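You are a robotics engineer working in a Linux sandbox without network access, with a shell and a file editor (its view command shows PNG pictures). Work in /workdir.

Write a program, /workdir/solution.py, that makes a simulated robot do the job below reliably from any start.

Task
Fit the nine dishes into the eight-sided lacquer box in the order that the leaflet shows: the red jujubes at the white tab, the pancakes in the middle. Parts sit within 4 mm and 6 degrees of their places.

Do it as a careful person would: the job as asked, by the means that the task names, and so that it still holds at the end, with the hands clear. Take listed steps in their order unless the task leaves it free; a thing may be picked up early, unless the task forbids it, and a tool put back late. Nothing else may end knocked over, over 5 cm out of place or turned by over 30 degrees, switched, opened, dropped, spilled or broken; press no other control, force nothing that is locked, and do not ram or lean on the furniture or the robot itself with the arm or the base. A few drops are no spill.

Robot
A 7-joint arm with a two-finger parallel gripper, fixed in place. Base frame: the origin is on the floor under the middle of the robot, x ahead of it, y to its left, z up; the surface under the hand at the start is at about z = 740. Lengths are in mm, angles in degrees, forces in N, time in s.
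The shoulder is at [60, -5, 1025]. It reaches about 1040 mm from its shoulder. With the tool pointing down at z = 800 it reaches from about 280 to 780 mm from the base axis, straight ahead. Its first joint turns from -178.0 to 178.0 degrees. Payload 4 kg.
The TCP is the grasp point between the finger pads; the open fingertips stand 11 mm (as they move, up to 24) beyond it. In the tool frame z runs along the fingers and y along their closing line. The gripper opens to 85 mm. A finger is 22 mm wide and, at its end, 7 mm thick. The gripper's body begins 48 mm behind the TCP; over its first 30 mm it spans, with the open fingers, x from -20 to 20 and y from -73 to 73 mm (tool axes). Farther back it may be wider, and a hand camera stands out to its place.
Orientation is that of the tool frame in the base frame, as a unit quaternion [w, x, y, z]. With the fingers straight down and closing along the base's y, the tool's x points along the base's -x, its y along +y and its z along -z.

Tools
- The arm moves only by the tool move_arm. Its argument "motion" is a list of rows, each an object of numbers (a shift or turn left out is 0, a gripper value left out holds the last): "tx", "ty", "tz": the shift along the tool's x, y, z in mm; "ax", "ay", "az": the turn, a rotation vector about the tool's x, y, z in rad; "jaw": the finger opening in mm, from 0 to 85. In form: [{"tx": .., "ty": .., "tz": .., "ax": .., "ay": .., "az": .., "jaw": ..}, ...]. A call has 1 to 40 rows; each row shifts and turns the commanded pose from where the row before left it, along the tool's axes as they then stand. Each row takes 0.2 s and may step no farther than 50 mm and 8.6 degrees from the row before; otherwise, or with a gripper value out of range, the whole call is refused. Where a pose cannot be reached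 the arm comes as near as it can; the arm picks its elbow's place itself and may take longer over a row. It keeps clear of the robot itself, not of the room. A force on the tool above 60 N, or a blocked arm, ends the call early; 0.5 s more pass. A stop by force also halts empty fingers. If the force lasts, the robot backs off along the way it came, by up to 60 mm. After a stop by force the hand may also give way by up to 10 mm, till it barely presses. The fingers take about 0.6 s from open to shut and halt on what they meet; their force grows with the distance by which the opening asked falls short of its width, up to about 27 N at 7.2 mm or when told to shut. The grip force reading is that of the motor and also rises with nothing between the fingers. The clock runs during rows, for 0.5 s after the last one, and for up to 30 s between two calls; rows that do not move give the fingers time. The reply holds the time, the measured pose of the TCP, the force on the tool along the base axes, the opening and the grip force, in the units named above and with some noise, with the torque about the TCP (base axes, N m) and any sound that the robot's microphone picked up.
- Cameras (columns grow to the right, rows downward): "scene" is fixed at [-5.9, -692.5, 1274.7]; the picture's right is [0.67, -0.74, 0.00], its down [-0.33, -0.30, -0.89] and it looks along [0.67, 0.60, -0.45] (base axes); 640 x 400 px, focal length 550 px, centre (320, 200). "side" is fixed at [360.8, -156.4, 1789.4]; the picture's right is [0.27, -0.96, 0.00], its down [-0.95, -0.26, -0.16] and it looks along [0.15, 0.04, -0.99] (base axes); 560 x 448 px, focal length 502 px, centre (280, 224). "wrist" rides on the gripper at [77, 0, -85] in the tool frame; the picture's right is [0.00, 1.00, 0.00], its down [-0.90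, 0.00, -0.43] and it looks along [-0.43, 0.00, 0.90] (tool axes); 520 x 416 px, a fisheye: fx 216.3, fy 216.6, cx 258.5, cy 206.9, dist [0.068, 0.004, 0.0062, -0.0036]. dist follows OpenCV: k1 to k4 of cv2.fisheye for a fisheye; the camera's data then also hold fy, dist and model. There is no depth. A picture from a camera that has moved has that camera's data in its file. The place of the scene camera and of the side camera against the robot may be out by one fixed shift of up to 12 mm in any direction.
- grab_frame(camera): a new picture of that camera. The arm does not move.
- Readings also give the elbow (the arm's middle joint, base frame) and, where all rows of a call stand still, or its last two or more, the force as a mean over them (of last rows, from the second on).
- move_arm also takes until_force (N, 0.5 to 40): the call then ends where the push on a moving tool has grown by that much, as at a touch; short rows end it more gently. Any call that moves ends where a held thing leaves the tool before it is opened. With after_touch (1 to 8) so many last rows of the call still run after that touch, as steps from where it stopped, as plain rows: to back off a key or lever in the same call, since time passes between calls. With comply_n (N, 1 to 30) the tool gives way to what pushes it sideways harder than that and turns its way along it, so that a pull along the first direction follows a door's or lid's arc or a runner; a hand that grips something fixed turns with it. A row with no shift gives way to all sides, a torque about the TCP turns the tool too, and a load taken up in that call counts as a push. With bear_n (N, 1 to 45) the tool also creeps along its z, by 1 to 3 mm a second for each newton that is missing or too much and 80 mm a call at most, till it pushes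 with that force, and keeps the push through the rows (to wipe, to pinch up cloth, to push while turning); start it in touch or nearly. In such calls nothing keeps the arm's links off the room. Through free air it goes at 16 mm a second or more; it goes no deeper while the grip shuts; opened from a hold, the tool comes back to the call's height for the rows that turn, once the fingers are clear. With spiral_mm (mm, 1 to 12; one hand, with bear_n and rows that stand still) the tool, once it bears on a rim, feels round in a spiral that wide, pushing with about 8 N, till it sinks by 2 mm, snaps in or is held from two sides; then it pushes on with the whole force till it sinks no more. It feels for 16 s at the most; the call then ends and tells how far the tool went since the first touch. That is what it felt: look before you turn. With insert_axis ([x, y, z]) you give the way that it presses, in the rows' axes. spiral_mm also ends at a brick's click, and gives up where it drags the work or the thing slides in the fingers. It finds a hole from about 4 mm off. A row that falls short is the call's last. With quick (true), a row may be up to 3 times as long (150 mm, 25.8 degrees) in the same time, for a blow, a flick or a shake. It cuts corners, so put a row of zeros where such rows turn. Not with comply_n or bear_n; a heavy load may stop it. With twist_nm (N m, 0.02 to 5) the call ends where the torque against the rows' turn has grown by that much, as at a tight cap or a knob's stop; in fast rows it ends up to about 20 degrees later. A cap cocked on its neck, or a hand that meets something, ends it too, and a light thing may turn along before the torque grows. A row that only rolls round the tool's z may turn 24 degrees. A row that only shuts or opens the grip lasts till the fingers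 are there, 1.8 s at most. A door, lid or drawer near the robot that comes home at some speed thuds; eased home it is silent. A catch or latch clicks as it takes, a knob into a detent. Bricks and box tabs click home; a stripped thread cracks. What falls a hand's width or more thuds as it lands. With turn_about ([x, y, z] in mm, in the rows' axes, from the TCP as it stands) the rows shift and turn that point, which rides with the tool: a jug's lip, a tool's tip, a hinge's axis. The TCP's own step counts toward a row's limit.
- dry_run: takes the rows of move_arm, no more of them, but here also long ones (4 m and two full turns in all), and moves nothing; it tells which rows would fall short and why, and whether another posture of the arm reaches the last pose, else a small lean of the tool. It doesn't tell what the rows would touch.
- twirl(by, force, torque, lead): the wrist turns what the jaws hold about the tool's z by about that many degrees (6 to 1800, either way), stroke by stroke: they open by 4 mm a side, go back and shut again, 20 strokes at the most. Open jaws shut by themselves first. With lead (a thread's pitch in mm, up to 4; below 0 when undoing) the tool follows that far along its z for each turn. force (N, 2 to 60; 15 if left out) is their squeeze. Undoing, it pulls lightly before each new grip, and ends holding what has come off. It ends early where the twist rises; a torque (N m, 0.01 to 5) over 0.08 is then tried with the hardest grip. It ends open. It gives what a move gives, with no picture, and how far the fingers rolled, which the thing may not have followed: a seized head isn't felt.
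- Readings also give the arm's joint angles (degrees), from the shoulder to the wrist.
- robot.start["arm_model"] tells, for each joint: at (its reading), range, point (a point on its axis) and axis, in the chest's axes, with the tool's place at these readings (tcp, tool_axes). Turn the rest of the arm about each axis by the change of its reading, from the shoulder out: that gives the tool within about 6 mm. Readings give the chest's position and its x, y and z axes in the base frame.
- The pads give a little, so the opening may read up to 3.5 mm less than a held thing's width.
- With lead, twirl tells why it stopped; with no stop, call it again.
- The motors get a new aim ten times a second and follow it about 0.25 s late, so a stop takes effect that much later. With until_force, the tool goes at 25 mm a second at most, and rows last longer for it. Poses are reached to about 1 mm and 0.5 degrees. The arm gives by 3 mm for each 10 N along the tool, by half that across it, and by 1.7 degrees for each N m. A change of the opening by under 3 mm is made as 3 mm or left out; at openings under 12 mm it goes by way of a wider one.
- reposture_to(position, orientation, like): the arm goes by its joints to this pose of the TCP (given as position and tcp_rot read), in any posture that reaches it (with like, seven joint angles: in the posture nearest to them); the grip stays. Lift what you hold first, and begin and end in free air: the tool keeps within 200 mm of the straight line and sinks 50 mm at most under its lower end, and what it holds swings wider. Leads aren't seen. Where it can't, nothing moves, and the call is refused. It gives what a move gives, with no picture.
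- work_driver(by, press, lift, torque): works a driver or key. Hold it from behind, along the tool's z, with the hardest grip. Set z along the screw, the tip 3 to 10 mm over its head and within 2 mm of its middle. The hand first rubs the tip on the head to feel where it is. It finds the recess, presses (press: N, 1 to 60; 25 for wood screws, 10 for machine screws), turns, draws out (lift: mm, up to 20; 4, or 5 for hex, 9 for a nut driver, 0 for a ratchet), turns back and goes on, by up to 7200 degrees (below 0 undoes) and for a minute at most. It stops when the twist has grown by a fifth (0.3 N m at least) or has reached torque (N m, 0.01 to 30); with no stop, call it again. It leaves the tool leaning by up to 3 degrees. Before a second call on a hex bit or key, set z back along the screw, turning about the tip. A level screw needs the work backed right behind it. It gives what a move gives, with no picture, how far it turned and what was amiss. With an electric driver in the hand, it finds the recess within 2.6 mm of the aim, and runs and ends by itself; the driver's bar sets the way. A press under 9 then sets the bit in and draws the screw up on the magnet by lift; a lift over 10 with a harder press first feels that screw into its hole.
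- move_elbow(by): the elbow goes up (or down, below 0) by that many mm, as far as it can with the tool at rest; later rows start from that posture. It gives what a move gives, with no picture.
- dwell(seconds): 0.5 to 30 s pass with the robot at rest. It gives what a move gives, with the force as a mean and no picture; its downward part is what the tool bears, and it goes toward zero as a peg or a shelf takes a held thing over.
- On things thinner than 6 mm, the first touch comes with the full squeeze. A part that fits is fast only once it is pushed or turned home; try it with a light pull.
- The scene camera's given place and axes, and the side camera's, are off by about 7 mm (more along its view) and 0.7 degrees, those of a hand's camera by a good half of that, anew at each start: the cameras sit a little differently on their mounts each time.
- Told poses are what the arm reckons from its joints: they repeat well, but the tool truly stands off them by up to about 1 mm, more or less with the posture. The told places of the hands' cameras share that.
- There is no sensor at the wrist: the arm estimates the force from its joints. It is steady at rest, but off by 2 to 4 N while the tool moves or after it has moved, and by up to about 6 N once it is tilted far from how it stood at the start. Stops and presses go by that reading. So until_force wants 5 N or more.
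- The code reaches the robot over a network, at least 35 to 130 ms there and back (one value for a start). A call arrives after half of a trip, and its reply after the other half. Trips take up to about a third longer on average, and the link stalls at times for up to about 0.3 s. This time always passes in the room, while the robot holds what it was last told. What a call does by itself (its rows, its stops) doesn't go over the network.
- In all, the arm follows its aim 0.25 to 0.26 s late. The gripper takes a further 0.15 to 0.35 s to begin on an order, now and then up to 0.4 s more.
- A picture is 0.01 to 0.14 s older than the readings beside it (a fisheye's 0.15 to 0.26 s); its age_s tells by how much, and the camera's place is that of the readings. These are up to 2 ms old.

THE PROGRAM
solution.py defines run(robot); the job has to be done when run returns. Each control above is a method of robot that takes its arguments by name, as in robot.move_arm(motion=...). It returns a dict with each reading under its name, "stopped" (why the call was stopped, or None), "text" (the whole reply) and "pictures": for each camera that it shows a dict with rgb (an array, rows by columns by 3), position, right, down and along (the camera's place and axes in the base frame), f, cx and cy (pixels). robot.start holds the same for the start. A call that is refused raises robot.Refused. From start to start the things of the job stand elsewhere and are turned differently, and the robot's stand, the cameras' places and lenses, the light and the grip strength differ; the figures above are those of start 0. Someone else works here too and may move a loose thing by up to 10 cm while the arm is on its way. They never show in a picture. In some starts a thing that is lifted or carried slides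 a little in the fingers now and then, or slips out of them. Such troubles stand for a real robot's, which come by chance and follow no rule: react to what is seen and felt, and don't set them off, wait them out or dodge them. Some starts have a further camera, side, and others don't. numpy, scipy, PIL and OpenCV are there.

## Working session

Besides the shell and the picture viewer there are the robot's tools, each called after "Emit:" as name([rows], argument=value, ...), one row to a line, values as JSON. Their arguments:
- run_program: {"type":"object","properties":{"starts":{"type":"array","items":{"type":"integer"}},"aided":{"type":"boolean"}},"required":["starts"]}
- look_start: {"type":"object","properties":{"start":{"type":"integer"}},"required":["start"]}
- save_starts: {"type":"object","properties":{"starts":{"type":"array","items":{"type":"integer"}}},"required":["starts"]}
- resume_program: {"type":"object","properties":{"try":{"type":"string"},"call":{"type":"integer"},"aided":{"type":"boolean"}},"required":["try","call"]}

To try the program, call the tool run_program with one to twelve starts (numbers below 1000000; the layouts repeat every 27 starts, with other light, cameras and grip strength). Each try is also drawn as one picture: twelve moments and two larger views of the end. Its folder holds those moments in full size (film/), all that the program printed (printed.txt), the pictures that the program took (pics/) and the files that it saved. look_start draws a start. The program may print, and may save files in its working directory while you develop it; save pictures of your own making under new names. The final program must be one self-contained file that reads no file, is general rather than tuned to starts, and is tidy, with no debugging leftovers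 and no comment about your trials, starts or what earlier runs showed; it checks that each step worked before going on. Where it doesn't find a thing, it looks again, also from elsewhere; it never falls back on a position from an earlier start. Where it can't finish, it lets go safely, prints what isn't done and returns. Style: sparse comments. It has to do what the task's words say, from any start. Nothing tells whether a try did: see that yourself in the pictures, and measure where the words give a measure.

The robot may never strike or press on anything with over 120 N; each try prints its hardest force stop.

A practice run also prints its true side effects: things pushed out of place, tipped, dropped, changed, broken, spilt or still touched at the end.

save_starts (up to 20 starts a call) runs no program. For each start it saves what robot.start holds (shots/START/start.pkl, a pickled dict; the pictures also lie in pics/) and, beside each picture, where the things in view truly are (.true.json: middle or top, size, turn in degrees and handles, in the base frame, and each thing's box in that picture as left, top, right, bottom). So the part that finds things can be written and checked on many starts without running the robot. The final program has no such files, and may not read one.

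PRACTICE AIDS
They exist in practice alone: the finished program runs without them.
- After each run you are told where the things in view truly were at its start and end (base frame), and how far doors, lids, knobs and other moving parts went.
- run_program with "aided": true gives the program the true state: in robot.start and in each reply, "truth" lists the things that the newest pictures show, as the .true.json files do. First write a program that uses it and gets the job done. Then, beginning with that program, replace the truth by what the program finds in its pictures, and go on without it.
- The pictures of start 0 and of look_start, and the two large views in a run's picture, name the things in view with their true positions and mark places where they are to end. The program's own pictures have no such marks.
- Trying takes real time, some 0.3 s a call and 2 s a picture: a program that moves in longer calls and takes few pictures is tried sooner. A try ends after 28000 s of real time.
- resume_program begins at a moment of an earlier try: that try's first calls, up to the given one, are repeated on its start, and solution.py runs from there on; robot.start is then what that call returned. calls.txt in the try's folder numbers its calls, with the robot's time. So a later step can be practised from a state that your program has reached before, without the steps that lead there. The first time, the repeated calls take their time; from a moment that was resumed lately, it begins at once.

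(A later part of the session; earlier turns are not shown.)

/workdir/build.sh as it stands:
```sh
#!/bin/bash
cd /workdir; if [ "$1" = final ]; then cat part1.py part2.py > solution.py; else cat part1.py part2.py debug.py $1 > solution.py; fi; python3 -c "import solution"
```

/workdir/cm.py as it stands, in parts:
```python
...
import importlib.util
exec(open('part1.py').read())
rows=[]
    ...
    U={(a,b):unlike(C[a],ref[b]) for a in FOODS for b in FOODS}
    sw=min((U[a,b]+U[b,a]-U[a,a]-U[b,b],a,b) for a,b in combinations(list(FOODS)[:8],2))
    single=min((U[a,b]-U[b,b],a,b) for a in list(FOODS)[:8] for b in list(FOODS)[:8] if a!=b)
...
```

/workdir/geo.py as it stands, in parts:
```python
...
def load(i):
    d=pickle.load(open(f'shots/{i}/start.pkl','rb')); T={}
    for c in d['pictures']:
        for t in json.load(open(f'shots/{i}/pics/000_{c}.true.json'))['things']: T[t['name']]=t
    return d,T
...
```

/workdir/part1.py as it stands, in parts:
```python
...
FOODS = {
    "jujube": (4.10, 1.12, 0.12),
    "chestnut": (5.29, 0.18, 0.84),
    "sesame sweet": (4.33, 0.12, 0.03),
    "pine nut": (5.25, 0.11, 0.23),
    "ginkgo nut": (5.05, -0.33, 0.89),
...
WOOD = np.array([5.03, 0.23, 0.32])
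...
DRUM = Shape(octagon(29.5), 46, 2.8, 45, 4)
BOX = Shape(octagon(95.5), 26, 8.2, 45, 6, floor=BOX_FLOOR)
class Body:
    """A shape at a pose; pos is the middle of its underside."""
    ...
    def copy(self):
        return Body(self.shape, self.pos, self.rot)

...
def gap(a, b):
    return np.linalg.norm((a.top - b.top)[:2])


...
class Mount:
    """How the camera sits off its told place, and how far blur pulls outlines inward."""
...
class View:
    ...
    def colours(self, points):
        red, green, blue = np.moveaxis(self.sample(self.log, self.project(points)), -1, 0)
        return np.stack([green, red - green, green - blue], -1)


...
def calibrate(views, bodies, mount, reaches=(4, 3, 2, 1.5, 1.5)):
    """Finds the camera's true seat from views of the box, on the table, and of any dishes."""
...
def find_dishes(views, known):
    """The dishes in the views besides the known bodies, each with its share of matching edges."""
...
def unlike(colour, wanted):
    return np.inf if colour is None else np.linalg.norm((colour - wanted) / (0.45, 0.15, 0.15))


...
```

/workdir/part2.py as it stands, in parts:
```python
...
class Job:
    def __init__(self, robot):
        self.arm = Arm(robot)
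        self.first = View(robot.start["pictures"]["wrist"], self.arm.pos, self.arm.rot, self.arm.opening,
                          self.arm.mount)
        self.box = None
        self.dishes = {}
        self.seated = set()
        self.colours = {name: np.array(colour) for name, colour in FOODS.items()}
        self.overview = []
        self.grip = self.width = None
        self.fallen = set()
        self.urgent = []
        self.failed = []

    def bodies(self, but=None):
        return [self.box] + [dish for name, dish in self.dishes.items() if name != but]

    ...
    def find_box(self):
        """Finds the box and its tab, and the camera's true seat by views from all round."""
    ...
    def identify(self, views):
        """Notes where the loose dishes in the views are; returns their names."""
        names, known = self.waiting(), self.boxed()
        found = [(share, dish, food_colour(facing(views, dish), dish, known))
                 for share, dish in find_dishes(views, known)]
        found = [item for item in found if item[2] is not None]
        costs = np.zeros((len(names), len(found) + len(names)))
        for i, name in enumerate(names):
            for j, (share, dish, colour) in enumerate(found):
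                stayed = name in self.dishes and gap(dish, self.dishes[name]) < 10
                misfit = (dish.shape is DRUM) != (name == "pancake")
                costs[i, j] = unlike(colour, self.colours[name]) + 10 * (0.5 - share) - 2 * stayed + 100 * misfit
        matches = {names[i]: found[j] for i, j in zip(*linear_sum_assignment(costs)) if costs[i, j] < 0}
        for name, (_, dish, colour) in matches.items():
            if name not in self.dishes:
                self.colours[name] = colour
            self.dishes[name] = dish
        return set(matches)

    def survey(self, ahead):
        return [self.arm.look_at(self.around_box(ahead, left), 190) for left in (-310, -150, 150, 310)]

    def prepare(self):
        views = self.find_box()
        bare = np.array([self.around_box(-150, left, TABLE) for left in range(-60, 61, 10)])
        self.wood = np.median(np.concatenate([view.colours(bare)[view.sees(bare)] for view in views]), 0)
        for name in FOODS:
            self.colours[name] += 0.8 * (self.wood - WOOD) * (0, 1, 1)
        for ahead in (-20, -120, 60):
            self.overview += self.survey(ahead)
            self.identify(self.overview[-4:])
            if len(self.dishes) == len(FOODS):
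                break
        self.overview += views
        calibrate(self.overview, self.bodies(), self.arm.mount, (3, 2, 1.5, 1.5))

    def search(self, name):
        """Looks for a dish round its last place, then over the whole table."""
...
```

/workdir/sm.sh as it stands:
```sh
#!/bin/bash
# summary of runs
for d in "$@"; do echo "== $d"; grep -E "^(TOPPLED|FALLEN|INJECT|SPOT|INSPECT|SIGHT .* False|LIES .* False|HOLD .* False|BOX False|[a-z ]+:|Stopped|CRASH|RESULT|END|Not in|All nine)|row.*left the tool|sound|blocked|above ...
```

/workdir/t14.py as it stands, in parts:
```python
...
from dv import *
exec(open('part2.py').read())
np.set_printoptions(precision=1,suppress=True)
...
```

```bash
cd /workdir && cat >> cm.py <<'EOF'
D={n:[] for n in FOODS}; Wd=[]; F=[]
for f in sorted(glob.glob('runs/01[5-9]*/printed.txt')+glob.glob('runs/02[1-9]*/printed.txt')):
    t=open(f).read(); m=re.search(r'wood (\[.*?\])',t)
    if not m: continue
    wood=np.array(ast.literal_eval(m.group(1))); C={}
    for n,c in re.findall(r'^      ([a-z ]+?) \[.*? t[\d.]+ (\[.*?\])',t[:m.start()],re.M): C.setdefault(n,np.array(ast.literal_eval(c)))
    if len(C)==9:
        Wd.append(wood); F.append(f[5:18])
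        for n in FOODS: D[n].append(C[n]-0.8*(wood-WOOD)*(0,1,1))
for n in FOODS:
    a=np.array(D[n]); print(n.ljust(13),FOODS[n],'mean',a.mean(0).round(2),'sd',a.std(0).round(2),'min',a.min(0).round(2),'max',a.max(0).round(2))
for k in np.argsort(np.array(D['persimmon'])[:,2])[:6]: print(F[k],*[np.round(D[n][k],2) for n in ('persimmon','walnut','chestnut')])
EOF
python3 cm.py | tail -15
```

```text
jujube        (4.1, 1.12, 0.12) mean [4.1  1.1  0.12] sd [0.14 0.03 0.01] min [3.83 1.02 0.1 ] max [4.42 1.16 0.16]
chestnut      (5.29, 0.18, 0.84) mean [5.29 0.18 0.93] sd [0.1  0.04 0.09] min [5.1  0.05 0.67] max [5.51 0.24 1.12]
sesame sweet  (4.33, 0.12, 0.03) mean [4.39 0.08 0.04] sd [0.13 0.01 0.01] min [4.16 0.06 0.02] max [4.66 0.12 0.06]
pine nut      (5.25, 0.11, 0.23) mean [5.22 0.1  0.24] sd [0.11 0.02 0.02] min [4.99 0.05 0.19] max [5.47 0.12 0.27]
ginkgo nut    (5.05, -0.33, 0.89) mean [ 5.06 -0.36  0.93] sd [0.12 0.01 0.02] min [ 4.86 -0.39  0.89] max [ 5.33 -0.32  0.96]
persimmon     (4.95, 0.52, 0.73) mean [4.89 0.57 0.8 ] sd [0.16 0.08 0.1 ] min [4.39 0.31 0.52] max [5.26 0.69 0.97]
walnut        (4.26, 0.46, 0.46) mean [4.36 0.43 0.45] sd [0.16 0.01 0.03] min [3.95 0.4  0.39] max [4.72 0.47 0.49]
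rice puff     (5.05, 0.38, -0.14) mean [ 4.99  0.42 -0.15] sd [0.13 0.04 0.01] min [ 4.71  0.31 -0.17] max [ 5.25  0.49 -0.11]
pancake       (5.44, 0.03, 0.05) mean [5.48 0.03 0.07] sd [0.07 0.03 0.02] min [ 5.3  -0.04 -0.02] max [5.56 0.07 0.1 ]
022_start102/ [5.12 0.39 0.52] [4.36 0.42 0.44] [5.34 0.15 0.83]
025_start1007 [5.11 0.43 0.57] [4.35 0.45 0.46] [5.31 0.18 0.91]
025_start120/ [5.26 0.31 0.62] [4.56 0.42 0.44] [5.51 0.05 0.68]
025_start4057 [5.14 0.42 0.63] [4.47 0.43 0.45] [5.48 0.07 0.73]
025_start126/ [5.13 0.41 0.64] [4.47 0.44 0.49] [5.45 0.07 0.67]
022_start109/ [5.   0.49 0.66] [4.06 0.47 0.49] [5.37 0.15 0.8 ]
```

```bash
cd /workdir && python3 - <<'EOF'
p1=open('part1.py').read(); p2=open('part2.py').read()
def rep(s,a,b):
    assert s.count(a)==1,(s.count(a),a); return s.replace(a,b)
a=p1.index('    "jujube": (4.10'); b=p1.index('}\nWOOD')
p1=p1[:a]+'''    "jujube": (4.10, 1.10, 0.12),
    "chestnut": (5.32, 0.16, 0.87),
    "sesame sweet": (4.39, 0.09, 0.04),
    "pine nut": (5.23, 0.10, 0.24),
    "ginkgo nut": (5.06, -0.35, 0.92),
    "persimmon": (4.93, 0.52, 0.75),
    "walnut": (4.34, 0.44, 0.45),
    "rice puff": (5.00, 0.41, -0.15),
    "pancake": (5.46, 0.03, 0.06),
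'''+p1[b:]
p2=rep(p2,'''                stayed = name in self.dishes and gap(dish, self.dishes[name]) < 10
                misfit = (dish.shape is DRUM) != (name == "pancake")
                costs[i, j] = unlike(colour, self.colours[name]) + 10 * (0.5 - share) - 2 * stayed + 100 * misfit
''','''                misfit = (dish.shape is DRUM) != (name == "pancake")
                costs[i, j] = unlike(colour, self.colours[name]) ** 2 / 3.5 + 11 * (0.53 - share) + 100 * misfit
                if name in self.dishes:
                    costs[i, j] += np.interp(gap(dish, self.dishes[name]), (8, 12, 110, 160), (-2, 0, 0, 1.5))
''')
open('part1.py','w').write(p1); open('part2.py','w').write(p2)
EOF
sed -i 's/sw=min((U\[a,b\]+U\[b,a\]-U\[a,a\]-U\[b,b\],a,b)/sw=min(((U[a,b]**2+U[b,a]**2-U[a,a]**2-U[b,b]**2)\/3.5,a,b)/' cm.py; python3 cm.py | head -12
python3 - <<'EOF'
import glob,re,ast,collections
S=[];extra=[]
for f in sorted(glob.glob('/workdir/runs/02[2-5]*/printed.txt')):
    t=open(f).read()
    L=re.findall(r'  found \d+ s (\[.*\])',t)
    l=ast.literal_eval(L[0]); S.append(sorted(x[0] for x in l)[-9:][0])
    if len(l)!=9: extra.append((f[14:26],[x for x in l if x[0]<0.75]))
print(sorted(S)); print(extra)
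EOF
```

```text
62
swap 1.81 ('persimmon', 'walnut') 022_start102/
swap 2.06 ('persimmon', 'walnut') 025_start1007
swap 2.18 ('persimmon', 'walnut') 025_start126/
worst 2.15 persimmon 025_start122/ [4.87 0.21 0.32]
worst 1.82 chestnut 016_start8/pr [4.9  0.24 0.37]
worst 1.81 persimmon 025_start120/ [5.24 0.22 0.32]
worst 1.78 persimmon 022_start102/ [5.13 0.24 0.34]
single 0.41 ('persimmon', 'chestnut') 025_start120/
single 0.59 ('chestnut', 'persimmon') 025_start122/
single 0.71 ('walnut', 'persimmon') 022_start102/
[4.82 0.17 0.26] [5.24 0.31 0.41] cal ['0.61', '0.91', '0.91', '0.93', '0.94']
[0.55, 0.57, 0.58, 0.6, 0.6, 0.61, 0.62, 0.64, 0.67, 0.69, 0.72, 0.72, 0.73, 0.73, 0.74, 0.75, 0.75, 0.75, 0.75, 0.76, 0.76, 0.76, 0.76, 0.77, 0.78, 0.78, 0.78, 0.78, 0.79, 0.79, 0.79, 0.8, 0.8, 0.81, 0.82, 0.84]
[('022_start105', [(0.73, 'W', 534, 317, 743), (0.72, 'D', 583, -281, 744), (0.72, 'W', 495, -205, 743), (0.71, 'W', 516, -374, 745), (0.68, 'W', 673, 339, 748), (0.64, 'W', 669, -291, 745), (0.6, 'W', 667, 198, 745)]), ('024_start116', []), ('025_start124', [(0.58, 'W', 834, 149, 747)])]
```

```bash
cd /workdir && grep -E "^  (cal|found)|^PREP|^IDENT" runs/022_start105/printed.txt | cut -c1-330; for f in runs/02[2-5]*/printed.txt; do n=$(awk '/^PREP/{exit} /^IDENT/{c++} END{print c}' $f); [ "$n" != 1 ] && echo $f $n; done; python3 - <<'EOF'
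import pickle,cv2,numpy as np
ims=[pickle.load(open(f'/workdir/runs/022_start105/v_{k:03d}.pkl','rb'))['cam']['rgb'] for k in (7,10)]
cv2.imwrite('/workdir/v/a.png',np.hstack(ims)[...,::-1])
EOF
```

```text
  cal 0.98
  found 21 s [(0.75, 'W', 531, 200, 743), (0.73, 'W', 534, 317, 743), (0.72, 'D', 583, -281, 744), (0.72, 'W', 495, -205, 743), (0.71, 'W', 516, -374, 745), (0.68, 'W', 673, 339, 748), (0.64, 'W', 669, -291, 745), (0.6, 'W', 667, 198, 745)]
IDENT [7, 8, 9, 10] 
  found 9 s [(0.98, 'W', 672, -293, 744), (0.91, 'W', 670, 339, 746), (0.86, 'W', 667, 195, 744), (0.79, 'W', 534, 315, 743), (0.77, 'W', 656, -188, 742), (0.67, 'W', 496, -207, 743), (0.66, 'W', 516, -376, 744), (0.62, 'D', 582, -282, 745), (0.56, 'W', 533, 197, 744)]
IDENT [11, 12, 13, 14] 
  cal 0.87
PREP [ 1.  -2.   1.6] [-0.23, 0.02, -0.48] 0.23 box [646.5   8.1 740. ] y-98.0 t0.0 wood [5.21, 0.21, 0.29]
runs/022_start105/printed.txt 2
runs/024_start116/printed.txt 2
```

View /workdir/v/a.png

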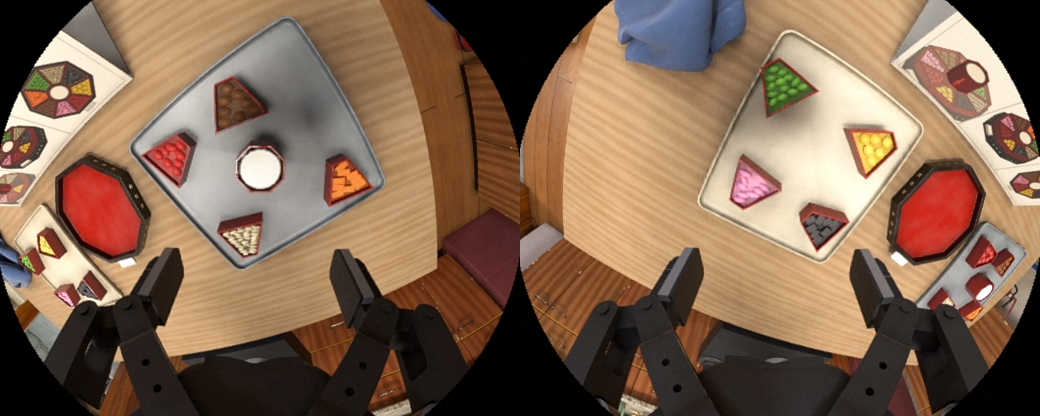

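```bash
cd /workdir && python3 - <<'EOF'
import pickle,glob,re,ast,numpy as np
np.set_printoptions(precision=2,suppress=True)
R=[]
for d in sorted(glob.glob('runs/02[2-5]*')):
    t=open(d+'/printed.txt').read()
    l=ast.literal_eval(re.findall(r'  found \d+ s (\[.*\])',t)[0]); s=np.mean(sorted(x[0] for x in l)[-9:])
    a=pickle.load(open(d+'/v_007.pkl','rb'))['mount']; b=pickle.load(open(d+'/v_030.pkl','rb'))['mount']
    R.append((s,d[5:],(b[0]-a[0])[:3],np.degrees((b[0]-a[0])[3:]),round(a[1],2),round(b[1],2),re.findall(r'  cal ([\d.]+)',t)))
R.sort(key=lambda r:r[0])
for r in R[:7]+R[-3:]: print(round(r[0],2),*r[1:])
EOF
```

```text
0.69 022_start105 [ 0.16 -0.79 -0.09] [-0.18  0.34 -1.09] 0.22 0.23 ['0.98', '0.87']
0.76 022_start102 [-0.21  0.72  0.35] [ 0.21  0.32 -0.74] 0.39 0.4 ['0.95', '0.82']
0.79 025_start1007 [ 0.97 -0.21 -0.16] [-0.1   0.07 -0.88] 0.21 0.18 ['0.91', '0.85']
0.79 024_start118 [-2.85  3.94  6.64] [-0.23 -0.19  0.32] 0.3 0.26 ['0.96', '0.87']
0.81 025_start122 [0.05 0.03 0.16] [ 0.01  0.17 -0.48] 0.21 0.18 ['0.97', '0.88']
0.84 024_start115 [0.21 0.37 0.2 ] [ 0.1  -0.16  0.32] 0.28 0.25 ['0.94', '0.84']
0.84 023_start100 [ 1.12 -0.7  -0.17] [-0.2  -0.04 -0.67] 0.25 0.22 ['0.91', '0.83']
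0.92 025_start5099 [ 0.57 -0.91 -0.01] [-0.2  -0.06 -0.22] 0.2 0.21 ['0.99', '0.88']
0.92 022_start106 [0.57 0.12 0.07] [ 0.01 -0.03 -0.24] 0.23 0.2 ['0.98', '0.89']
0.95 022_start107 [0.01 0.15 0.27] [ 0.07  0.1  -0.24] 0.14 0.15 ['1.0', '0.91']
```

```bash
cd /workdir && cat > t15.py <<'EOF'
import pickle,sys,numpy as np
exec(open('part1.py').read())
np.set_printoptions(precision=2,suppress=True)
for d in sys.argv[1:]:
    P=[pickle.load(open(f'runs/{d}/v_{k:03d}.pkl','rb')) for k in range(1,11)]
    m=Mount(); m.offset,m.bleed=P[6]['mount'][0].copy(),P[6]['mount'][1]
    V=[View(p['cam'],p['pos'],p['rot'],p['opening'],m) for p in P]; box=Body(BOX,*P[6]['box'])
    final=pickle.load(open(f'runs/{d}/v_030.pkl','rb'))['mount'][0]
    e0=np.degrees((m.offset-final)[3:]); c=calibrate(V,[box],m)
    F=find_dishes(V[6:],[box])
    print(d,e0,'->',np.degrees((m.offset-final)[3:]),(m.offset-final)[:3],round(c,2),np.array([s for s,_ in F]))
EOF
python3 t15.py 022_start105 022_start102 025_start1007 025_start122 023_start100
```

```text
022_start105 [ 0.18 -0.34  1.09] -> [ 0.01  0.03 -0.  ] [-0.14  0.12 -0.05] 0.97 [0.98 0.96 0.94 0.92 0.91 0.9  0.9  0.88 0.78]
022_start102 [-0.21 -0.32  0.74] -> [-0.06 -0.05 -0.02] [ 0.24 -0.23 -0.12] 0.93 [0.96 0.94 0.9  0.9  0.88 0.87 0.81 0.8  0.73]
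025_start1007 [ 0.1  -0.07  0.88] -> [-0.1   0.04  0.03] [-0.21 -0.46 -0.15] 0.92 [0.99 0.99 0.98 0.97 0.94 0.94 0.93 0.85 0.81]
025_start122 [-0.01 -0.17  0.48] -> [0.03 0.04 0.04] [-0.25  0.16 -0.02] 0.96 [0.98 0.98 0.97 0.94 0.94 0.91 0.9  0.86 0.77]
023_start100 [0.2  0.04 0.67] -> [-0.02  0.05  0.02] [-0.23 -0.11 -0.03] 0.92 [0.95 0.95 0.95 0.95 0.92 0.91 0.9  0.82 0.8 ]
```

```bash
cd /workdir && python3 - <<'EOF'
p2=open('part2.py').read()
def rep(s,a,b):
    assert s.count(a)==1,(s.count(a),a); return s.replace(a,b)
p2=rep(p2,'''        views = self.find_box()
        bare =''','''        self.overview = self.find_box()
        bare =''')
p2=rep(p2,'for view in views]), 0)\n        for name in FOODS:','for view in self.overview]), 0)\n        for name in FOODS:')
p2=rep(p2,'''            self.overview += self.survey(ahead)
            self.identify(self.overview[-4:])
''','''            views = self.survey(ahead)
            self.overview += views
            calibrate(self.overview, self.bodies(), self.arm.mount)
            self.identify(views)
''')
p2=rep(p2,'''        self.overview += views
        calibrate(self.overview, self.bodies(), self.arm.mount, (3''','''        calibrate(self.overview, self.bodies(), self.arm.mount, (3''')
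p2=rep(p2,'''        self.box = None
        self.dishes = {}
        self.seated = set()
        self.colours = {name: np.array(colour) for name, colour in FOODS.items()}
        self.overview = []
        self.grip = self.width = None
        self.fallen = set()
        self.urgent = []
        self.failed = []
''','''        self.box = self.wood = None
        self.overview = []
        self.colours = {name: np.array(colour) for name, colour in FOODS.items()}
        self.dishes = {}
        self.seated, self.fallen = set(), set()
        self.grip = self.width = None  # the held dish in the tool's frame, and the opening on it
        self.urgent = []  # dishes to deal with before the next in order
        self.failed = []  # grasps that did not work
''')
open('part2.py','w').write(p2)
EOF
awk 'length>120{print FILENAME":"FNR": "length}' part1.py part2.py; sed -n '/def prepare/,/def search/p' part2.py; ./build.sh inject.py
```

```text
    def prepare(self):
        self.overview = self.find_box()
        bare = np.array([self.around_box(-150, left, TABLE) for left in range(-60, 61, 10)])
        self.wood = np.median(np.concatenate([view.colours(bare)[view.sees(bare)] for view in self.overview]), 0)
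        for name in FOODS:
            self.colours[name] += 0.8 * (self.wood - WOOD) * (0, 1, 1)
        for ahead in (-20, -120, 60):
            views = self.survey(ahead)
            self.overview += views
            calibrate(self.overview, self.bodies(), self.arm.mount)
            self.identify(views)
            if len(self.dishes) == len(FOODS):
                break
        calibrate(self.overview, self.bodies(), self.arm.mount, (3, 2, 1.5, 1.5))

    def search(self, name):
```

Emit:
run_program(starts=[128,129,130,131,132,133,134,137], aided=true)

```text
start 128: the program ran to its end; ended at 450 s after 330 calls; force stops 0; side effects: none; picture: runs/026_start128/film.png
truly, at the start (base frame, mm): eight-sided lacquer box middle [595.0, 57.0, 753.0], turned -92.0 degrees; jujube dish middle [655.0, -128.0, 760.0], turned -167.0 degrees; chestnut dish middle [668.0, 247.0, 760.0], turned -125.0 degrees; sesame sweet dish middle [532.0, 247.0, 760.0], turned -10.0 degrees; pine nut dish middle [495.0, -138.0, 760.0], turned 73.0 degrees; ginkgo nut dish middle [668.0, 363.0, 760.0], turned -70.0 degrees; persimmon dish middle [506.0, -308.0, 760.0], turned -97.0 degrees; walnut dish middle [665.0, -298.0, 760.0], turned -72.0 degrees; rice puff dish middle [532.0, 363.0, 760.0], turned 80.0 degrees; pancake dish middle [580.0, -218.0, 767.0], turned -77.0 degrees; cream feast tray middle [600.0, 305.0, 746.0], turned -90.0 degrees
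truly, at the end (base frame, mm): eight-sided lacquer box middle [596.0, 56.0, 753.0], turned -92.0 degrees; jujube dish middle [545.0, 58.0, 768.0], turned -93.0 degrees; chestnut dish middle [561.0, 16.0, 768.0], turned -48.0 degrees; sesame sweet dish middle [601.0, -3.0, 768.0], turned -3.0 degrees; pine nut dish middle [643.0, 12.0, 768.0], turned 42.0 degrees; ginkgo nut dish middle [663.0, 52.0, 768.0], turned 87.0 degrees; persimmon dish middle [648.0, 95.0, 768.0], turned 132.0 degrees; walnut dish middle [608.0, 115.0, 768.0], turned 177.0 degrees; rice puff dish middle [564.0, 99.0, 768.0], turned -138.0 degrees; pancake dish middle [603.0, 56.0, 775.0], turned -48.0 degrees; cream feast tray middle [600.0, 305.0, 746.0], turned -90.0 degrees; grey feast tray middle [580.0, -218.0, 746.0], turned -87.0 degrees; platter leaflet middle [873.0, 107.0, 873.0], turned -89.0 degrees
0.2 0.9 0. ] 0.7 tilt 0.0
     col [4.87, 0.65, 0.74]
LIES persimmon True
INSPECT 9
   mv t447 [543.2 113.  920.   13.3  -0.2  -0.1] err[-0.1  0.   0.8  0.   0.  -0.1] F[-3.9 -0.7  0.1] w85.0 j[ 5 88  2]  
All nine dishes are in the box.
   mv t449 [549.5  50.8 916.    5.9   0.   -0. ] err[-0.7  0.2 -0.4  0.1 -0.1 -0.2] F[-1.5 -0.6  0.4] w85.0 j[ 7 89  4]  
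   look 103
   mv t450 [548.8  51.  916.6   6.1  -0.1  -0.2] err[ 0.1 -0.2 -0.1  0.   0.   0. ] F[-1.9 -1.   0.3] w85.0 j[ 7 89  4]  
RESULT OK [2. 1. 0.] [0.2 0.5 1.  1.4 1.7 1.3 2.  0.3 1. ]
END 450.0 103
                                                                                                                                                                                                                                                                                                                                                                                                                                                                                                                                                                                                                                                                                                                                                                                                                                                                                                                                                                                                                                                                                                                                                                                                                                                                                                                                                                                                                                                                                                                                                                                                                                                                                                                                                                                                                                                                                                                                                                                                           .

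start 129: the program ran to its end; ended at 552 s after 382 calls; force stops 0; side effects: none; picture: runs/026_start129/film.png
truly, at the start (base frame, mm): eight-sided lacquer box middle [626.0, 47.0, 753.0], turned 89.0 degrees; jujube dish middle [682.0, -154.0, 760.0], turned -171.0 degrees; chestnut dish middle [668.0, 247.0, 760.0], turned -125.0 degrees; sesame sweet dish middle [532.0, 247.0, 760.0], turned -10.0 degrees; pine nut dish middle [522.0, -150.0, 760.0], turned 69.0 degrees; ginkgo nut dish middle [668.0, 363.0, 760.0], turned -70.0 degrees; persimmon dish middle [518.0, -320.0, 760.0], turned -101.0 degrees; walnut dish middle [644.0, -330.0, 760.0], turned -12.0 degrees; rice puff dish middle [532.0, 363.0, 760.0], turned 80.0 degrees; pancake dish middle [600.0, -237.0, 767.0], turned -81.0 degrees; grey feast tray middle [600.0, -237.0, 746.0], turned -91.0 degrees
truly, at the end (base frame, mm): eight-sided lacquer box middle [626.0, 47.0, 753.0], turned 89.0 degrees; jujube dish middle [677.0, 47.0, 768.0], turned 89.0 degrees; chestnut dish middle [661.0, 88.0, 768.0], turned 134.0 degrees; sesame sweet dish middle [620.0, 107.0, 768.0], turned 179.0 degrees; pine nut dish middle [578.0, 91.0, 768.0], turned -136.0 degrees; ginkgo nut dish middle [559.0, 49.0, 768.0], turned -91.0 degrees; persimmon dish middle [575.0, 6.0, 768.0], turned -47.0 degrees; walnut dish middle [616.0, -11.0, 768.0], turned -1.0 degrees; rice puff dish middle [659.0, 4.0, 768.0], turned 44.0 degrees; pancake dish middle [618.0, 47.0, 775.0], turned -47.0 degrees; platter leaflet middle [858.0, 130.0, 873.0], turned -89.0 degrees; cream feast tray middle [600.0, 305.0, 746.0], turned -90.0 degrees; grey feast tray middle [600.0, -237.0, 746.0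], turned -91.0 degrees
[-0.2  0.4 -0.1] 0.7 tilt 0.0
     col [5.08, 0.35, 1.11]
LIES chestnut True
INSPECT 9
   mv t549 [557.9 106.1 920.   12.1  -0.3  -0.2] err[ 0.1 -0.4 -0.1 -0.   0.   0. ] F[ 2.3 -1.9 -1.3] w85.1 j[-4 84 -2]  
All nine dishes are in the box.
   mv t550 [562.9  42.8 916.    4.9   0.   -0. ] err[ 0.3 -0.3 -0.2  0.1 -0.   0.3] F[1.9 2.1 1. ] w85.1 j[-2 85 -1]  
   look 126
   mv t552 [563.2  42.5 916.8   4.9  -0.    0.3] err[-0.2  0.1  0.   0.1 -0.  -0. ] F[2.3 1.3 0.5] w85.1 j[-2 85 -1]  
RESULT OK [1.7 1.  0. ] [0.9 0.6 1.3 1.7 0.8 0.6 1.3 0.7 0.1]
END 551.5 126
                                                                                                                                                                                                                                                                                                                                                                                                                                                                                                                                                                                                                                                                                                                                                                                                                                                                                                                                                                                                                                                                                                                                                                                                                                                                                                                                                                                                                                                                                                                                                                                                                                                                                                                                                                                                                                                                                 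                                                                                                                          .

start 130: the program ran to its end; ended at 634 s after 435 calls; force stops 0; side effects: none; picture: runs/026_start130/film.png
truly, at the start (base frame, mm): eight-sided lacquer box middle [630.0, 65.0, 753.0], turned -90.0 degrees; jujube dish middle [695.0, -124.0, 760.0], turned -170.0 degrees; chestnut dish middle [673.0, 251.0, 760.0], turned -123.0 degrees; sesame sweet dish middle [537.0, 247.0, 760.0], turned -8.0 degrees; pine nut dish middle [535.0, -123.0, 760.0], turned 70.0 degrees; ginkgo nut dish middle [669.0, 367.0, 760.0], turned -68.0 degrees; persimmon dish middle [534.0, -293.0, 760.0], turned -100.0 degrees; walnut dish middle [714.0, -228.0, 760.0], turned -83.0 degrees; rice puff dish middle [533.0, 363.0, 760.0], turned 82.0 degrees; pancake dish middle [615.0, -208.0, 767.0], turned -80.0 degrees; cream feast tray middle [603.0, 307.0, 746.0], turned -88.0 degrees
truly, at the end (base frame, mm): eight-sided lacquer box middle [630.0, 65.0, 753.0], turned -90.0 degrees; jujube dish middle [579.0, 66.0, 768.0], turned -90.0 degrees; chestnut dish middle [596.0, 24.0, 768.0], turned -45.0 degrees; sesame sweet dish middle [638.0, 6.0, 768.0], turned 0.0 degrees; pine nut dish middle [679.0, 24.0, 768.0], turned 45.0 degrees; ginkgo nut dish middle [697.0, 66.0, 768.0], turned 90.0 degrees; persimmon dish middle [680.0, 107.0, 768.0], turned 135.0 degrees; walnut dish middle [639.0, 125.0, 768.0], turned 180.0 degrees; rice puff dish middle [596.0, 107.0, 768.0], turned -135.0 degrees; pancake dish middle [638.0, 66.0, 775.0], turned -45.0 degrees; platter leaflet middle [872.0, 67.0, 873.0], turned -90.0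 degrees; cream feast tray middle [603.0, 307.0, 746.0], turned -88.0 degrees; grey feast tray middle [615.0, -208.0, 746.0], turned -90.0 degrees
 d [-0.3 -0.3 -0.1] 0.2 tilt 0.0
     col [5.04, 0.29, 1.09]
LIES chestnut True
INSPECT 9
   mv t631 [577.3 121.9 920.   13.   -0.1  -0. ] err[ 0.1  0.   0.4 -0.   0.  -0.1] F[ 0.7 -2.   0.3] w85.2 j[-5 79 -3]  
All nine dishes are in the box.
   mv t633 [583.2  59.7 916.    6.5   0.   -0. ] err[-0.  -0.4 -0.2  0.1  0.1 -0.2] F[0.9 0.1 3.4] w85.2 j[-4 81 -1]  
   look 143
   mv t634 [583.2  59.3 916.8   6.7   0.1  -0.2] err[0.1 0.1 0.3 0.  0.  0. ] F[-0.7  1.   1.7] w85.2 j[-4 81 -1]  
RESULT OK [1.4 0.  0. ] [1.  0.8 0.  1.  1.  0.4 1.4 0.4 1. ]
END 633.8 143
                                                                                                                                                                                                                                                                                                                                                                                                                                                                                                                                                                                                                                                                                                                                                                                                                                                                                                                                                                                                                                                                                                                                                                                                                                                                                                                                                                                                                                                                                                                                                                                                                                                                                                                                                      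                                                                                                                                                                                                                                                     .

start 131: the program ran to its end; ended at 566 s after 399 calls; force stops 0; side effects: none; picture: runs/026_start131/film.png
truly, at the start (base frame, mm): eight-sided lacquer box middle [421.0, -495.0, 753.0], turned -136.0 degrees; jujube dish middle [325.0, -668.0, 760.0], turned 155.0 degrees; chestnut dish middle [612.0, -404.0, 760.0], turned -170.0 degrees; sesame sweet dish middle [516.0, -307.0, 760.0], turned -55.0 degrees; pine nut dish middle [194.0, -577.0, 760.0], turned 35.0 degrees; ginkgo nut dish middle [694.0, -322.0, 760.0], turned -115.0 degrees; persimmon dish middle [97.0, -716.0, 760.0], turned -135.0 degrees; walnut dish middle [240.0, -794.0, 760.0], turned -133.0 degrees; rice puff dish middle [598.0, -225.0, 760.0], turned 35.0 degrees; pancake dish middle [211.0, -692.0, 767.0], turned -115.0 degrees; cream feast tray middle [605.0, -315.0, 746.0], turned -135.0 degrees
truly, at the end (base frame, mm): eight-sided lacquer box middle [421.0, -494.0, 753.0], turned -136.0 degrees; jujube dish middle [385.0, -457.0, 768.0], turned -136.0 degrees; chestnut dish middle [368.0, -498.0, 768.0], turned -91.0 degrees; sesame sweet dish middle [384.0, -542.0, 768.0], turned -46.0 degrees; pine nut dish middle [425.0, -558.0, 768.0], turned -1.0 degrees; ginkgo nut dish middle [467.0, -543.0, 768.0], turned 44.0 degrees; persimmon dish middle [486.0, -501.0, 768.0], turned 89.0 degrees; walnut dish middle [469.0, -459.0, 768.0], turned 134.0 degrees; rice puff dish middle [428.0, -441.0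, 768.0], turned 179.0 degrees; pancake dish middle [426.0, -500.0, 775.0], turned -91.0 degrees; cream feast tray middle [605.0, -315.0, 746.0], turned -135.0 degrees; platter leaflet middle [622.0, -678.0, 873.0], turned -135.0 degrees; grey feast tray middle [211.0, -692.0, 746.0], turned -125.0 degrees
0.1 tilt 0.0
     col [5.46, 0.05, 0.08]
LIES pancake True
INSPECT 9
   mv t564 [ 446.5 -419.1  920.   -47.5    0.1   -0. ] err[-0.3  0.4 -0.7  0.   0.   0. ] F[-0.3 -1.   0.5] w85.2 j[-1 70  0]  
All nine dishes are in the box.
   mv t565 [ 394.3 -455.4  916.   -53.7    0.    -0. ] err[0.3 0.1 0.5 0.2 0.1 0.1] F[-1.4 -1.2 -0.1] w85.2 j[ 1 72  1]  
   look 128
   mv t566 [ 394.6 -455.3  917.5  -53.5    0.1    0.1] err[ 0.2 -0.1  0.   0.   0.   0. ] F[-0.7 -1.1  0.2] w85.2 j[ 1 71  1]  
RESULT OK [1.3 0.  0. ] [0.7 0.8 1.3 0.9 1.  0.5 0.2 0.5 0.6]
END 566.3 128
                                                                                                                                                                                                                                                                                                                                                                                                                                                                                                                                                                                                                                                                                                                                                                                                                                                                                                                                                                                                                                                                                                                                                                                                                                                                                                                                                                                                                                                                                                                                                                                     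                                                                                                                                                                                                                                                                                                                                                                                                                      .

start 132: the program ran to its end; ended at 477 s after 337 calls; force stops 0; side effects: none; picture: runs/026_start132/film.png
truly, at the start (base frame, mm): eight-sided lacquer box middle [639.0, 8.0, 753.0], turned -98.0 degrees; jujube dish middle [653.0, -188.0, 760.0], turned -162.0 degrees; chestnut dish middle [668.0, 197.0, 760.0], turned -125.0 degrees; sesame sweet dish middle [532.0, 197.0, 760.0], turned -10.0 degrees; pine nut dish middle [494.0, -209.0, 760.0], turned 78.0 degrees; ginkgo nut dish middle [670.0, 341.0, 760.0], turned -32.0 degrees; persimmon dish middle [517.0, -378.0, 760.0], turned -92.0 degrees; walnut dish middle [671.0, -291.0, 760.0], turned -96.0 degrees; rice puff dish middle [532.0, 313.0, 760.0], turned 80.0 degrees; pancake dish middle [585.0, -283.0, 767.0], turned -72.0 degrees; cream feast tray middle [600.0, 255.0, 746.0], turned -90.0 degrees
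truly, at the end (base frame, mm): eight-sided lacquer box middle [639.0, 8.0, 753.0], turned -98.0 degrees; jujube dish middle [588.0, 16.0, 768.0], turned -99.0 degrees; chestnut dish middle [599.0, -29.0, 768.0], turned -53.0 degrees; sesame sweet dish middle [638.0, -52.0, 768.0], turned -8.0 degrees; pine nut dish middle [682.0, -41.0, 768.0], turned 37.0 degrees; ginkgo nut dish middle [705.0, -2.0, 768.0], turned 82.0 degrees; persimmon dish middle [695.0, 41.0, 768.0], turned 126.0 degrees; walnut dish middle [656.0, 65.0, 768.0], turned 171.0 degrees; rice puff dish middle [612.0, 54.0, 768.0], turned -144.0 degrees; pancake dish middle [646.0, 6.0, 775.0], turned -53.0 degrees; platter leaflet middle [875.0, 24.0, 873.0], turned -90.0 degrees; cream feast tray middle [600.0, 255.0, 746.0], turned -90.0 degrees; grey feast tray middle [585.0, -283.0, 746.0], turned -82.0 degrees
3  0.  -0. ] -0.1 tilt 0.0
     col [4.24, 0.41, 0.4]
LIES walnut True
INSPECT 9
   mv t475 [592.5  69.3 920.    7.3  -0.2  -0.2] err[ 0.4  0.2 -0.1 -0.   0.   0. ] F[-1.3  2.5 -0.3] w85.1 j[22 79 11]  
All nine dishes are in the box.
   mv t476 [592.5   6.  916.    0.6   0.   -0. ] err[-0.2 -0.2 -0.2  0.2  0.2  0.1] F[-0.9  1.6  0.2] w85.1 j[23 80 12]  
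   look 105
   mv t477 [592.3   5.8 916.8   0.8   0.2   0.1] err[-0.2 -0.3 -0.2 -0.   0.  -0.1] F[-1.   1.4 -0.1] w85.1 j[23 80 12]  
RESULT OK [1.7 1.  0. ] [1.  0.9 0.8 0.9 0.8 1.7 0.9 0.6 1.3]
END 477.4 105
                                                                                                                                                                                                                                                                                                                                                                                                                                                                                                                                                                                                                                                                                                                                                                                                                                                                                                                                                                                                                                                                                                                                                                                                                                                                                                                                                                                                                                                                                                                                                                                                                                                                                                                                                                                                                                                                                                                                                                                                           .

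start 133: the program ran to its end; ended at 1322 s after 731 calls; force stops 0; side effects: none; picture: runs/026_start133/film.png
truly, at the start (base frame, mm): eight-sided lacquer box middle [602.0, -1.0, 753.0], turned -97.0 degrees; jujube dish middle [653.0, -201.0, 760.0], turned -165.0 degrees; chestnut dish middle [668.0, 197.0, 760.0], turned -125.0 degrees; sesame sweet dish middle [532.0, 197.0, 760.0], turned -10.0 degrees; pine nut dish middle [494.0, -216.0, 760.0], turned 75.0 degrees; ginkgo nut dish middle [668.0, 313.0, 760.0], turned -70.0 degrees; persimmon dish middle [510.0, -385.0, 760.0], turned -95.0 degrees; walnut dish middle [679.0, -309.0, 760.0], turned -78.0 degrees; rice puff dish middle [532.0, 313.0, 760.0], turned 80.0 degrees; pancake dish middle [582.0, -293.0, 767.0], turned -75.0 degrees; grey feast tray middle [582.0, -293.0, 746.0], turned -85.0 degrees
truly, at the end (base frame, mm): eight-sided lacquer box middle [593.0, -5.0, 753.0], turned -94.0 degrees; jujube dish middle [543.0, 1.0, 768.0], turned -93.0 degrees; chestnut dish middle [560.0, -40.0, 768.0], turned -48.0 degrees; sesame sweet dish middle [597.0, -65.0, 768.0], turned -3.0 degrees; pine nut dish middle [387.0, 138.0, 756.0], turned 174.0 degrees; ginkgo nut dish middle [659.0, -11.0, 768.0], turned 85.0 degrees; persimmon dish middle [646.0, 31.0, 768.0], turned 130.0 degrees; walnut dish middle [555.0, 52.0, 778.0], turned 22.0 degrees; rice puff dish middle [532.0, 313.0, 760.0], turned 80.0 degrees; pancake dish middle [582.0, -293.0, 767.0], turned -75.0 degrees; cream feast tray middle [600.0, 255.0, 746.0], turned -90.0 degrees; platter leaflet middle [870.0, 44.0, 873.0], turned -92.0 degrees; grey feast tray middle [582.0, -293.0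, 746.0], turned -85.0 degrees
pine nut dish would not go in
   mv t1318 [616.  279.7 959.9  26.3  -0.1   0.1] err[ 0.1 -0.2  0.   0.   0.   0. ] F[ 0.2 -1.2  1. ] w83.6 j[-5 49 -2]  
Not in the box: pine nut, walnut, rice puff, pancake
   mv t1321 [547.4  -4.6 916.   -0.5   0.   -0. ] err[ 1.3 -0.6  0.3  0.3 -0.  -0.2] F[ 0.4 -1.3  0.6] w83.6 j[ 1 90  1]  
   look 304
   mv t1322 [548.7  -5.2 917.3  -0.2  -0.   -0.2] err[ 0.   0.4 -0.1  0.   0.   0. ] F[ 0.3 -1.4  0.4] w83.6 j[ 1 89  1]  
RESULT FAIL [315.2 154.  159. ] [  2.6   5.5   0.6 315.2   1.6   2.2  51.1 275.8 288.2]
END 1322.3 304
                                                                                                                                                                                                                                                                                                                                                                                                                                                                                                                                                                                                                                                                                                                                                                                                                                                                                                                                                                                                                                                                                                                                                                                                                                                                                                                                                                                                                                                                                                                                                                                                                                                                                                                                                                                                                                                                          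                                                                                                                                 .

start 134: the program ran to its end; ended at 545 s after 398 calls; force stops 0; side effects: none; picture: runs/026_start134/film.png
truly, at the start (base frame, mm): eight-sided lacquer box middle [611.0, -10.0, 753.0], turned -94.0 degrees; jujube dish middle [666.0, -200.0, 760.0], turned -163.0 degrees; chestnut dish middle [670.0, 194.0, 760.0], turned -126.0 degrees; sesame sweet dish middle [534.0, 197.0, 760.0], turned -11.0 degrees; pine nut dish middle [507.0, -219.0, 760.0], turned 77.0 degrees; ginkgo nut dish middle [673.0, 310.0, 760.0], turned -71.0 degrees; persimmon dish middle [528.0, -388.0, 760.0], turned -93.0 degrees; walnut dish middle [694.0, -385.0, 760.0], turned -91.0 degrees; rice puff dish middle [537.0, 313.0, 760.0], turned 79.0 degrees; pancake dish middle [597.0, -294.0, 767.0], turned -73.0 degrees; cream feast tray middle [603.0, 253.0, 746.0], turned -91.0 degrees
truly, at the end (base frame, mm): eight-sided lacquer box middle [611.0, -10.0, 753.0], turned -94.0 degrees; jujube dish middle [560.0, -7.0, 768.0], turned -94.0 degrees; chestnut dish middle [574.0, -48.0, 768.0], turned -49.0 degrees; sesame sweet dish middle [614.0, -68.0, 768.0], turned -5.0 degrees; pine nut dish middle [657.0, -55.0, 768.0], turned 41.0 degrees; ginkgo nut dish middle [678.0, -15.0, 768.0], turned 86.0 degrees; persimmon dish middle [664.0, 28.0, 768.0], turned 131.0 degrees; walnut dish middle [625.0, 47.0, 768.0], turned 176.0 degrees; rice puff dish middle [580.0, 35.0, 768.0], turned -139.0 degrees; pancake dish middle [618.0, -10.0, 775.0], turned -49.0 degrees; platter leaflet middle [870.0, 10.0, 873.0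], turned -90.0 degrees; cream feast tray middle [603.0, 253.0, 746.0], turned -91.0 degrees; grey feast tray middle [597.0, -294.0, 746.0], turned -83.0 degrees
.3 0.4 0. ] -0.1 tilt 0.0
     col [4.02, 1.11, 0.07]
LIES jujube True
INSPECT 9
   mv t542 [567.3  53.9 920.    5.8  -0.1   0.1] err[-0.1  0.   0.  -0.1  0.1  0. ] F[ 1.3 -1.9 -0.3] w85.1 j[21 85 11]  
All nine dishes are in the box.
   mv t544 [564.7  -9.1 916.   -1.    0.   -0. ] err[ 0.1  0.1  0.5  0.3 -0.1  0.1] F[-0.4 -2.5 -0.1] w85.1 j[23 86 12]  
   look 129
   mv t545 [564.8  -9.  917.5  -0.7  -0.1   0.1] err[ 0.2 -0.2 -0.2 -0.   0.   0. ] F[-0.4 -3.3  0.4] w85.1 j[23 86 12]  
RESULT OK [2.3 1.  0. ] [0.6 1.3 1.7 0.7 0.4 0.5 2.3 1.1 1.1]
END 545.0 129
                                                                                                                                                                                                                                                                                                                                                                                                                                                                                                                                                                                                                                                                                                                                                                                                                                                                                                                                                                                                                                                                                                                                                                                                                                                                                                                                                                                                                                                                                                                                                                                                                                                                                                                                       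                                                                                                                                                                                                                                                                    .

start 137: the program ran to its end; ended at 702 s after 476 calls; force stops 0; side effects: none; picture: runs/026_start137/film.png
truly, at the start (base frame, mm): eight-sided lacquer box middle [448.0, -510.0, 753.0], turned -140.0 degrees; jujube dish middle [333.0, -708.0, 760.0], turned 135.0 degrees; chestnut dish middle [621.0, -410.0, 760.0], turned -168.0 degrees; sesame sweet dish middle [523.0, -316.0, 760.0], turned -53.0 degrees; pine nut dish middle [241.0, -578.0, 760.0], turned 15.0 degrees; ginkgo nut dish middle [740.0, -343.0, 760.0], turned 168.0 degrees; persimmon dish middle [102.0, -676.0, 760.0], turned -155.0 degrees; walnut dish middle [194.0, -807.0, 760.0], turned -130.0 degrees; rice puff dish middle [603.0, -232.0, 760.0], turned 37.0 degrees; pancake dish middle [217.0, -692.0, 767.0], turned -135.0 degrees; cream feast tray middle [612.0, -321.0, 746.0], turned -133.0 degrees
truly, at the end (base frame, mm): eight-sided lacquer box middle [448.0, -511.0, 753.0], turned -140.0 degrees; jujube dish middle [415.0, -472.0, 768.0], turned -140.0 degrees; chestnut dish middle [394.0, -511.0, 768.0], turned -96.0 degrees; sesame sweet dish middle [406.0, -554.0, 768.0], turned -51.0 degrees; pine nut dish middle [445.0, -575.0, 768.0], turned -7.0 degrees; ginkgo nut dish middle [489.0, -563.0, 768.0], turned 39.0 degrees; persimmon dish middle [510.0, -525.0, 768.0], turned 84.0 degrees; walnut dish middle [499.0, -481.0, 768.0], turned 129.0 degrees; rice puff dish middle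 [460.0, -459.0, 768.0], turned 174.0 degrees; pancake dish middle [452.0, -517.0, 775.0], turned -96.0 degrees; platter leaflet middle [622.0, -678.0, 873.0], turned -135.0 degrees; cream feast tray middle [612.0, -321.0, 746.0], turned -133.0 degrees; grey feast tray middle [217.0, -692.0, 746.0], turned -145.0 degrees
tilt 0.0
     col [5.11, 0.12, 0.28]
LIES pine nut True
INSPECT 9
   mv t699 [ 470.7 -435.3  920.   -46.8   -0.    -0.1] err[ 0.3 -0.1 -0.8 -0.2 -0.   0. ] F[1.1 0.8 0.2] w85.2 j[ 8 62  4]  
All nine dishes are in the box.
   mv t701 [ 419.  -473.4  916.   -52.8    0.    -0. ] err[ 0.  -0.3  0.4  0.1 -0.2  0.1] F[-0.4  0.3 -0.7] w85.2 j[10 64  5]  
   look 151
   mv t702 [ 419.  -473.7  917.4  -52.7   -0.2    0.1] err[ 0.1 -0.1  0.  -0.   0.   0. ] F[-0.5 -0.1 -1.5] w85.2 j[10 64  5]  
RESULT OK [3.3 2.  0. ] [0.2 1.1 2.2 3.1 2.2 3.3 1.9 1.8 1.1]
END 702.3 151
                                                                                                                                                                                                                                                                                                                                                                                                                                                                                                                                                                                                                                                                                                                                                                                                                                                                                                                                                                                                                                                                                                                                                                                                                                                                                                                                                                                                                                                                                                                                                                      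                                                                                                                                                                                                                                                                                                                                                                                                                                     .
```

```bash
cd /workdir && N=70 W=150 ./sm.sh runs/026_start133 | tail -58
```

```text
INJECT [-166.3  -36.5  816.3] 0.0
persimmon: it slipped out
FALLEN persimmon 73 13 s 0.81 [ 429.1 -105.2  757.4] y-9 t2 true ([429.0, -106.0, 756.0], -8.0, 0)
INJECT [-36.6 173.2 818.1] 0.0
persimmon: it slipped out
FALLEN persimmon 81 12 s 0.86 [522.7 159.9 765.4] y62 t15 true ([523.0, 160.0, 765.0], 61.0, 15)
INJECT [  7.6  59.  850. ] 0.0
walnut: it slipped out
FALLEN walnut 95 7 s 0.48 [658.7  28.9 770.9] y128 t17 true ([580.0, 48.0, 775.0], 60.0, 90)
TOPPLED walnut 95 0 s 0.00 [617.6  57.2 828.5] y173 t0 true ([580.0, 48.0, 775.0], 60.0, 90)
SIGHT walnut False [659.4  24.3 755.6] y127.8 t16.9
walnut: it could not be measured
FALLEN walnut 101 6 s 0.44 [659.4  29.8 771.7] y127 t8 true ([580.0, 48.0, 775.0], 60.0, 90)
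TOPPLED walnut 101 0 s 0.00 [658.7  28.9 770.9] y128 t17 true ([580.0, 48.0, 775.0], 60.0, 90)
SIGHT walnut False [659.8  27.4 755.8] y127.4 t8.5
walnut: it could not be measured
FALLEN walnut 107 6 s 0.48 [649.5 -42.5 772.6] y39 t13 true ([580.0, 48.0, 775.0], 60.0, 90)
TOPPLED walnut 107 0 s 0.00 [659.4  29.8 771.7] y127 t8 true ([580.0, 48.0, 775.0], 60.0, 90)
INJECT [  5.5  63.1 842.7] 0.0
walnut: it slipped out
FALLEN walnut 116 7 s 0.51 [658.7  29.4 771.4] y129 t10 true ([580.0, 48.0, 775.0], 58.0, 91)
TOPPLED walnut 116 8 s 0.62 [667.  117.  763.8] y-115 t90 true ([580.0, 48.0, 775.0], 58.0, 91)
SPOT [391.  138.9 756.8] y-90.2 t38.0
INJECT [-145.7  148.   865.7] 0.0
walnut: it slipped out
FALLEN walnut 124 7 s 0.58 [516.6  97.1 756.6] y-70 t2 true ([580.0, 48.0, 775.0], 59.0, 91)
TOPPLED walnut 124 0 s 0.00 [473.4 123.1 828.8] y-94 t57 true ([580.0, 48.0, 775.0], 59.0, 91)
BOX False [606.5  -3.7 740. ] y-95.9 t0.0
walnut: the box is not where it was
SPOT [387.4 137.8 744. ] y174.1 t0.0
LIES pine nut False
INSPECT 5
pine nut: the grip missed
SIGHT pine nut False [637.  -49.9 752. ] y40.9 t0.0
FALLEN pine nut 146 6 s 0.42 [596.  -60.3 770.9] y-6 t21 true ([387.0, 138.0, 756.0], 174.0, 0)
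TOPPLED pine nut 146 0 s 0.00 [637.  -49.9 768. ] y41 t0 true ([387.0, 138.0, 756.0], 174.0, 0)
pine nut: it is not to be seen
SIGHT pine nut False [637.  -49.9 752. ] y40.9 t0.0
FALLEN pine nut 164 7 s 0.49 [594.8 -60.1 770.5] y-6 t25 true ([387.0, 138.0, 756.0], 174.0, 0)
TOPPLED pine nut 164 0 s 0.00 [637.  -49.9 768. ] y41 t0 true ([387.0, 138.0, 756.0], 174.0, 0)
SIGHT pine nut False [590.6 -54.7 756. ] y-5.7 t25.3
pine nut: it could not be measured
SIGHT pine nut False [590.6 -54.7 756. ] y-5.7 t25.3
FALLEN pine nut 172 7 s -inf [598.9 -63.5 768. ] y-5 t0 true ([387.0, 138.0, 756.0], 174.0, 0)
TOPPLED pine nut 172 0 s 0.00 [594.8 -60.1 770.5] y-6 t25 true ([387.0, 138.0, 756.0], 174.0, 0)
pine nut: it is not to be seen
HOLD pine nut False [-16.3 -10.7  32.1] 10.0 at [588.6 -54.6 789.5] y-5.5 t25.1
pine nut: it sat badly in the fingers
FALLEN pine nut 192 7 s -inf [597.8 -64.6 768. ] y-5 t0 true ([387.0, 138.0, 756.0], 174.0, 0)
TOPPLED pine nut 192 0 s 0.00 [593.2 -59.6 803.9] y-6 t25 true ([387.0, 138.0, 756.0], 174.0, 0)
pine nut: it is not to be seen
FALLEN pine nut 208 7 s -inf [595.8 -64.6 768. ] y-5 t0 true ([387.0, 138.0, 756.0], 174.0, 0)
TOPPLED pine nut 208 0 s 0.00 [593.2 -59.6 803.9] y-6 t25 true ([387.0, 138.0, 756.0], 174.0, 0)
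pine nut: it is not to be seen
FALLEN pine nut 224 7 s -inf [595.8 -64.6 768. ] y-5 t0 true ([387.0, 138.0, 756.0], 174.0, 0)
TOPPLED pine nut 224 0 s 0.00 [593.2 -59.6 803.9] y-6 t25 true ([387.0, 138.0, 756.0], 174.0, 0)
pine nut: it is not to be seen
FALLEN pine nut 240 7 s -inf [597.8 -64.6 768. ] y-5 t0 true ([387.0, 138.0, 756.0], 174.0, 0)
```

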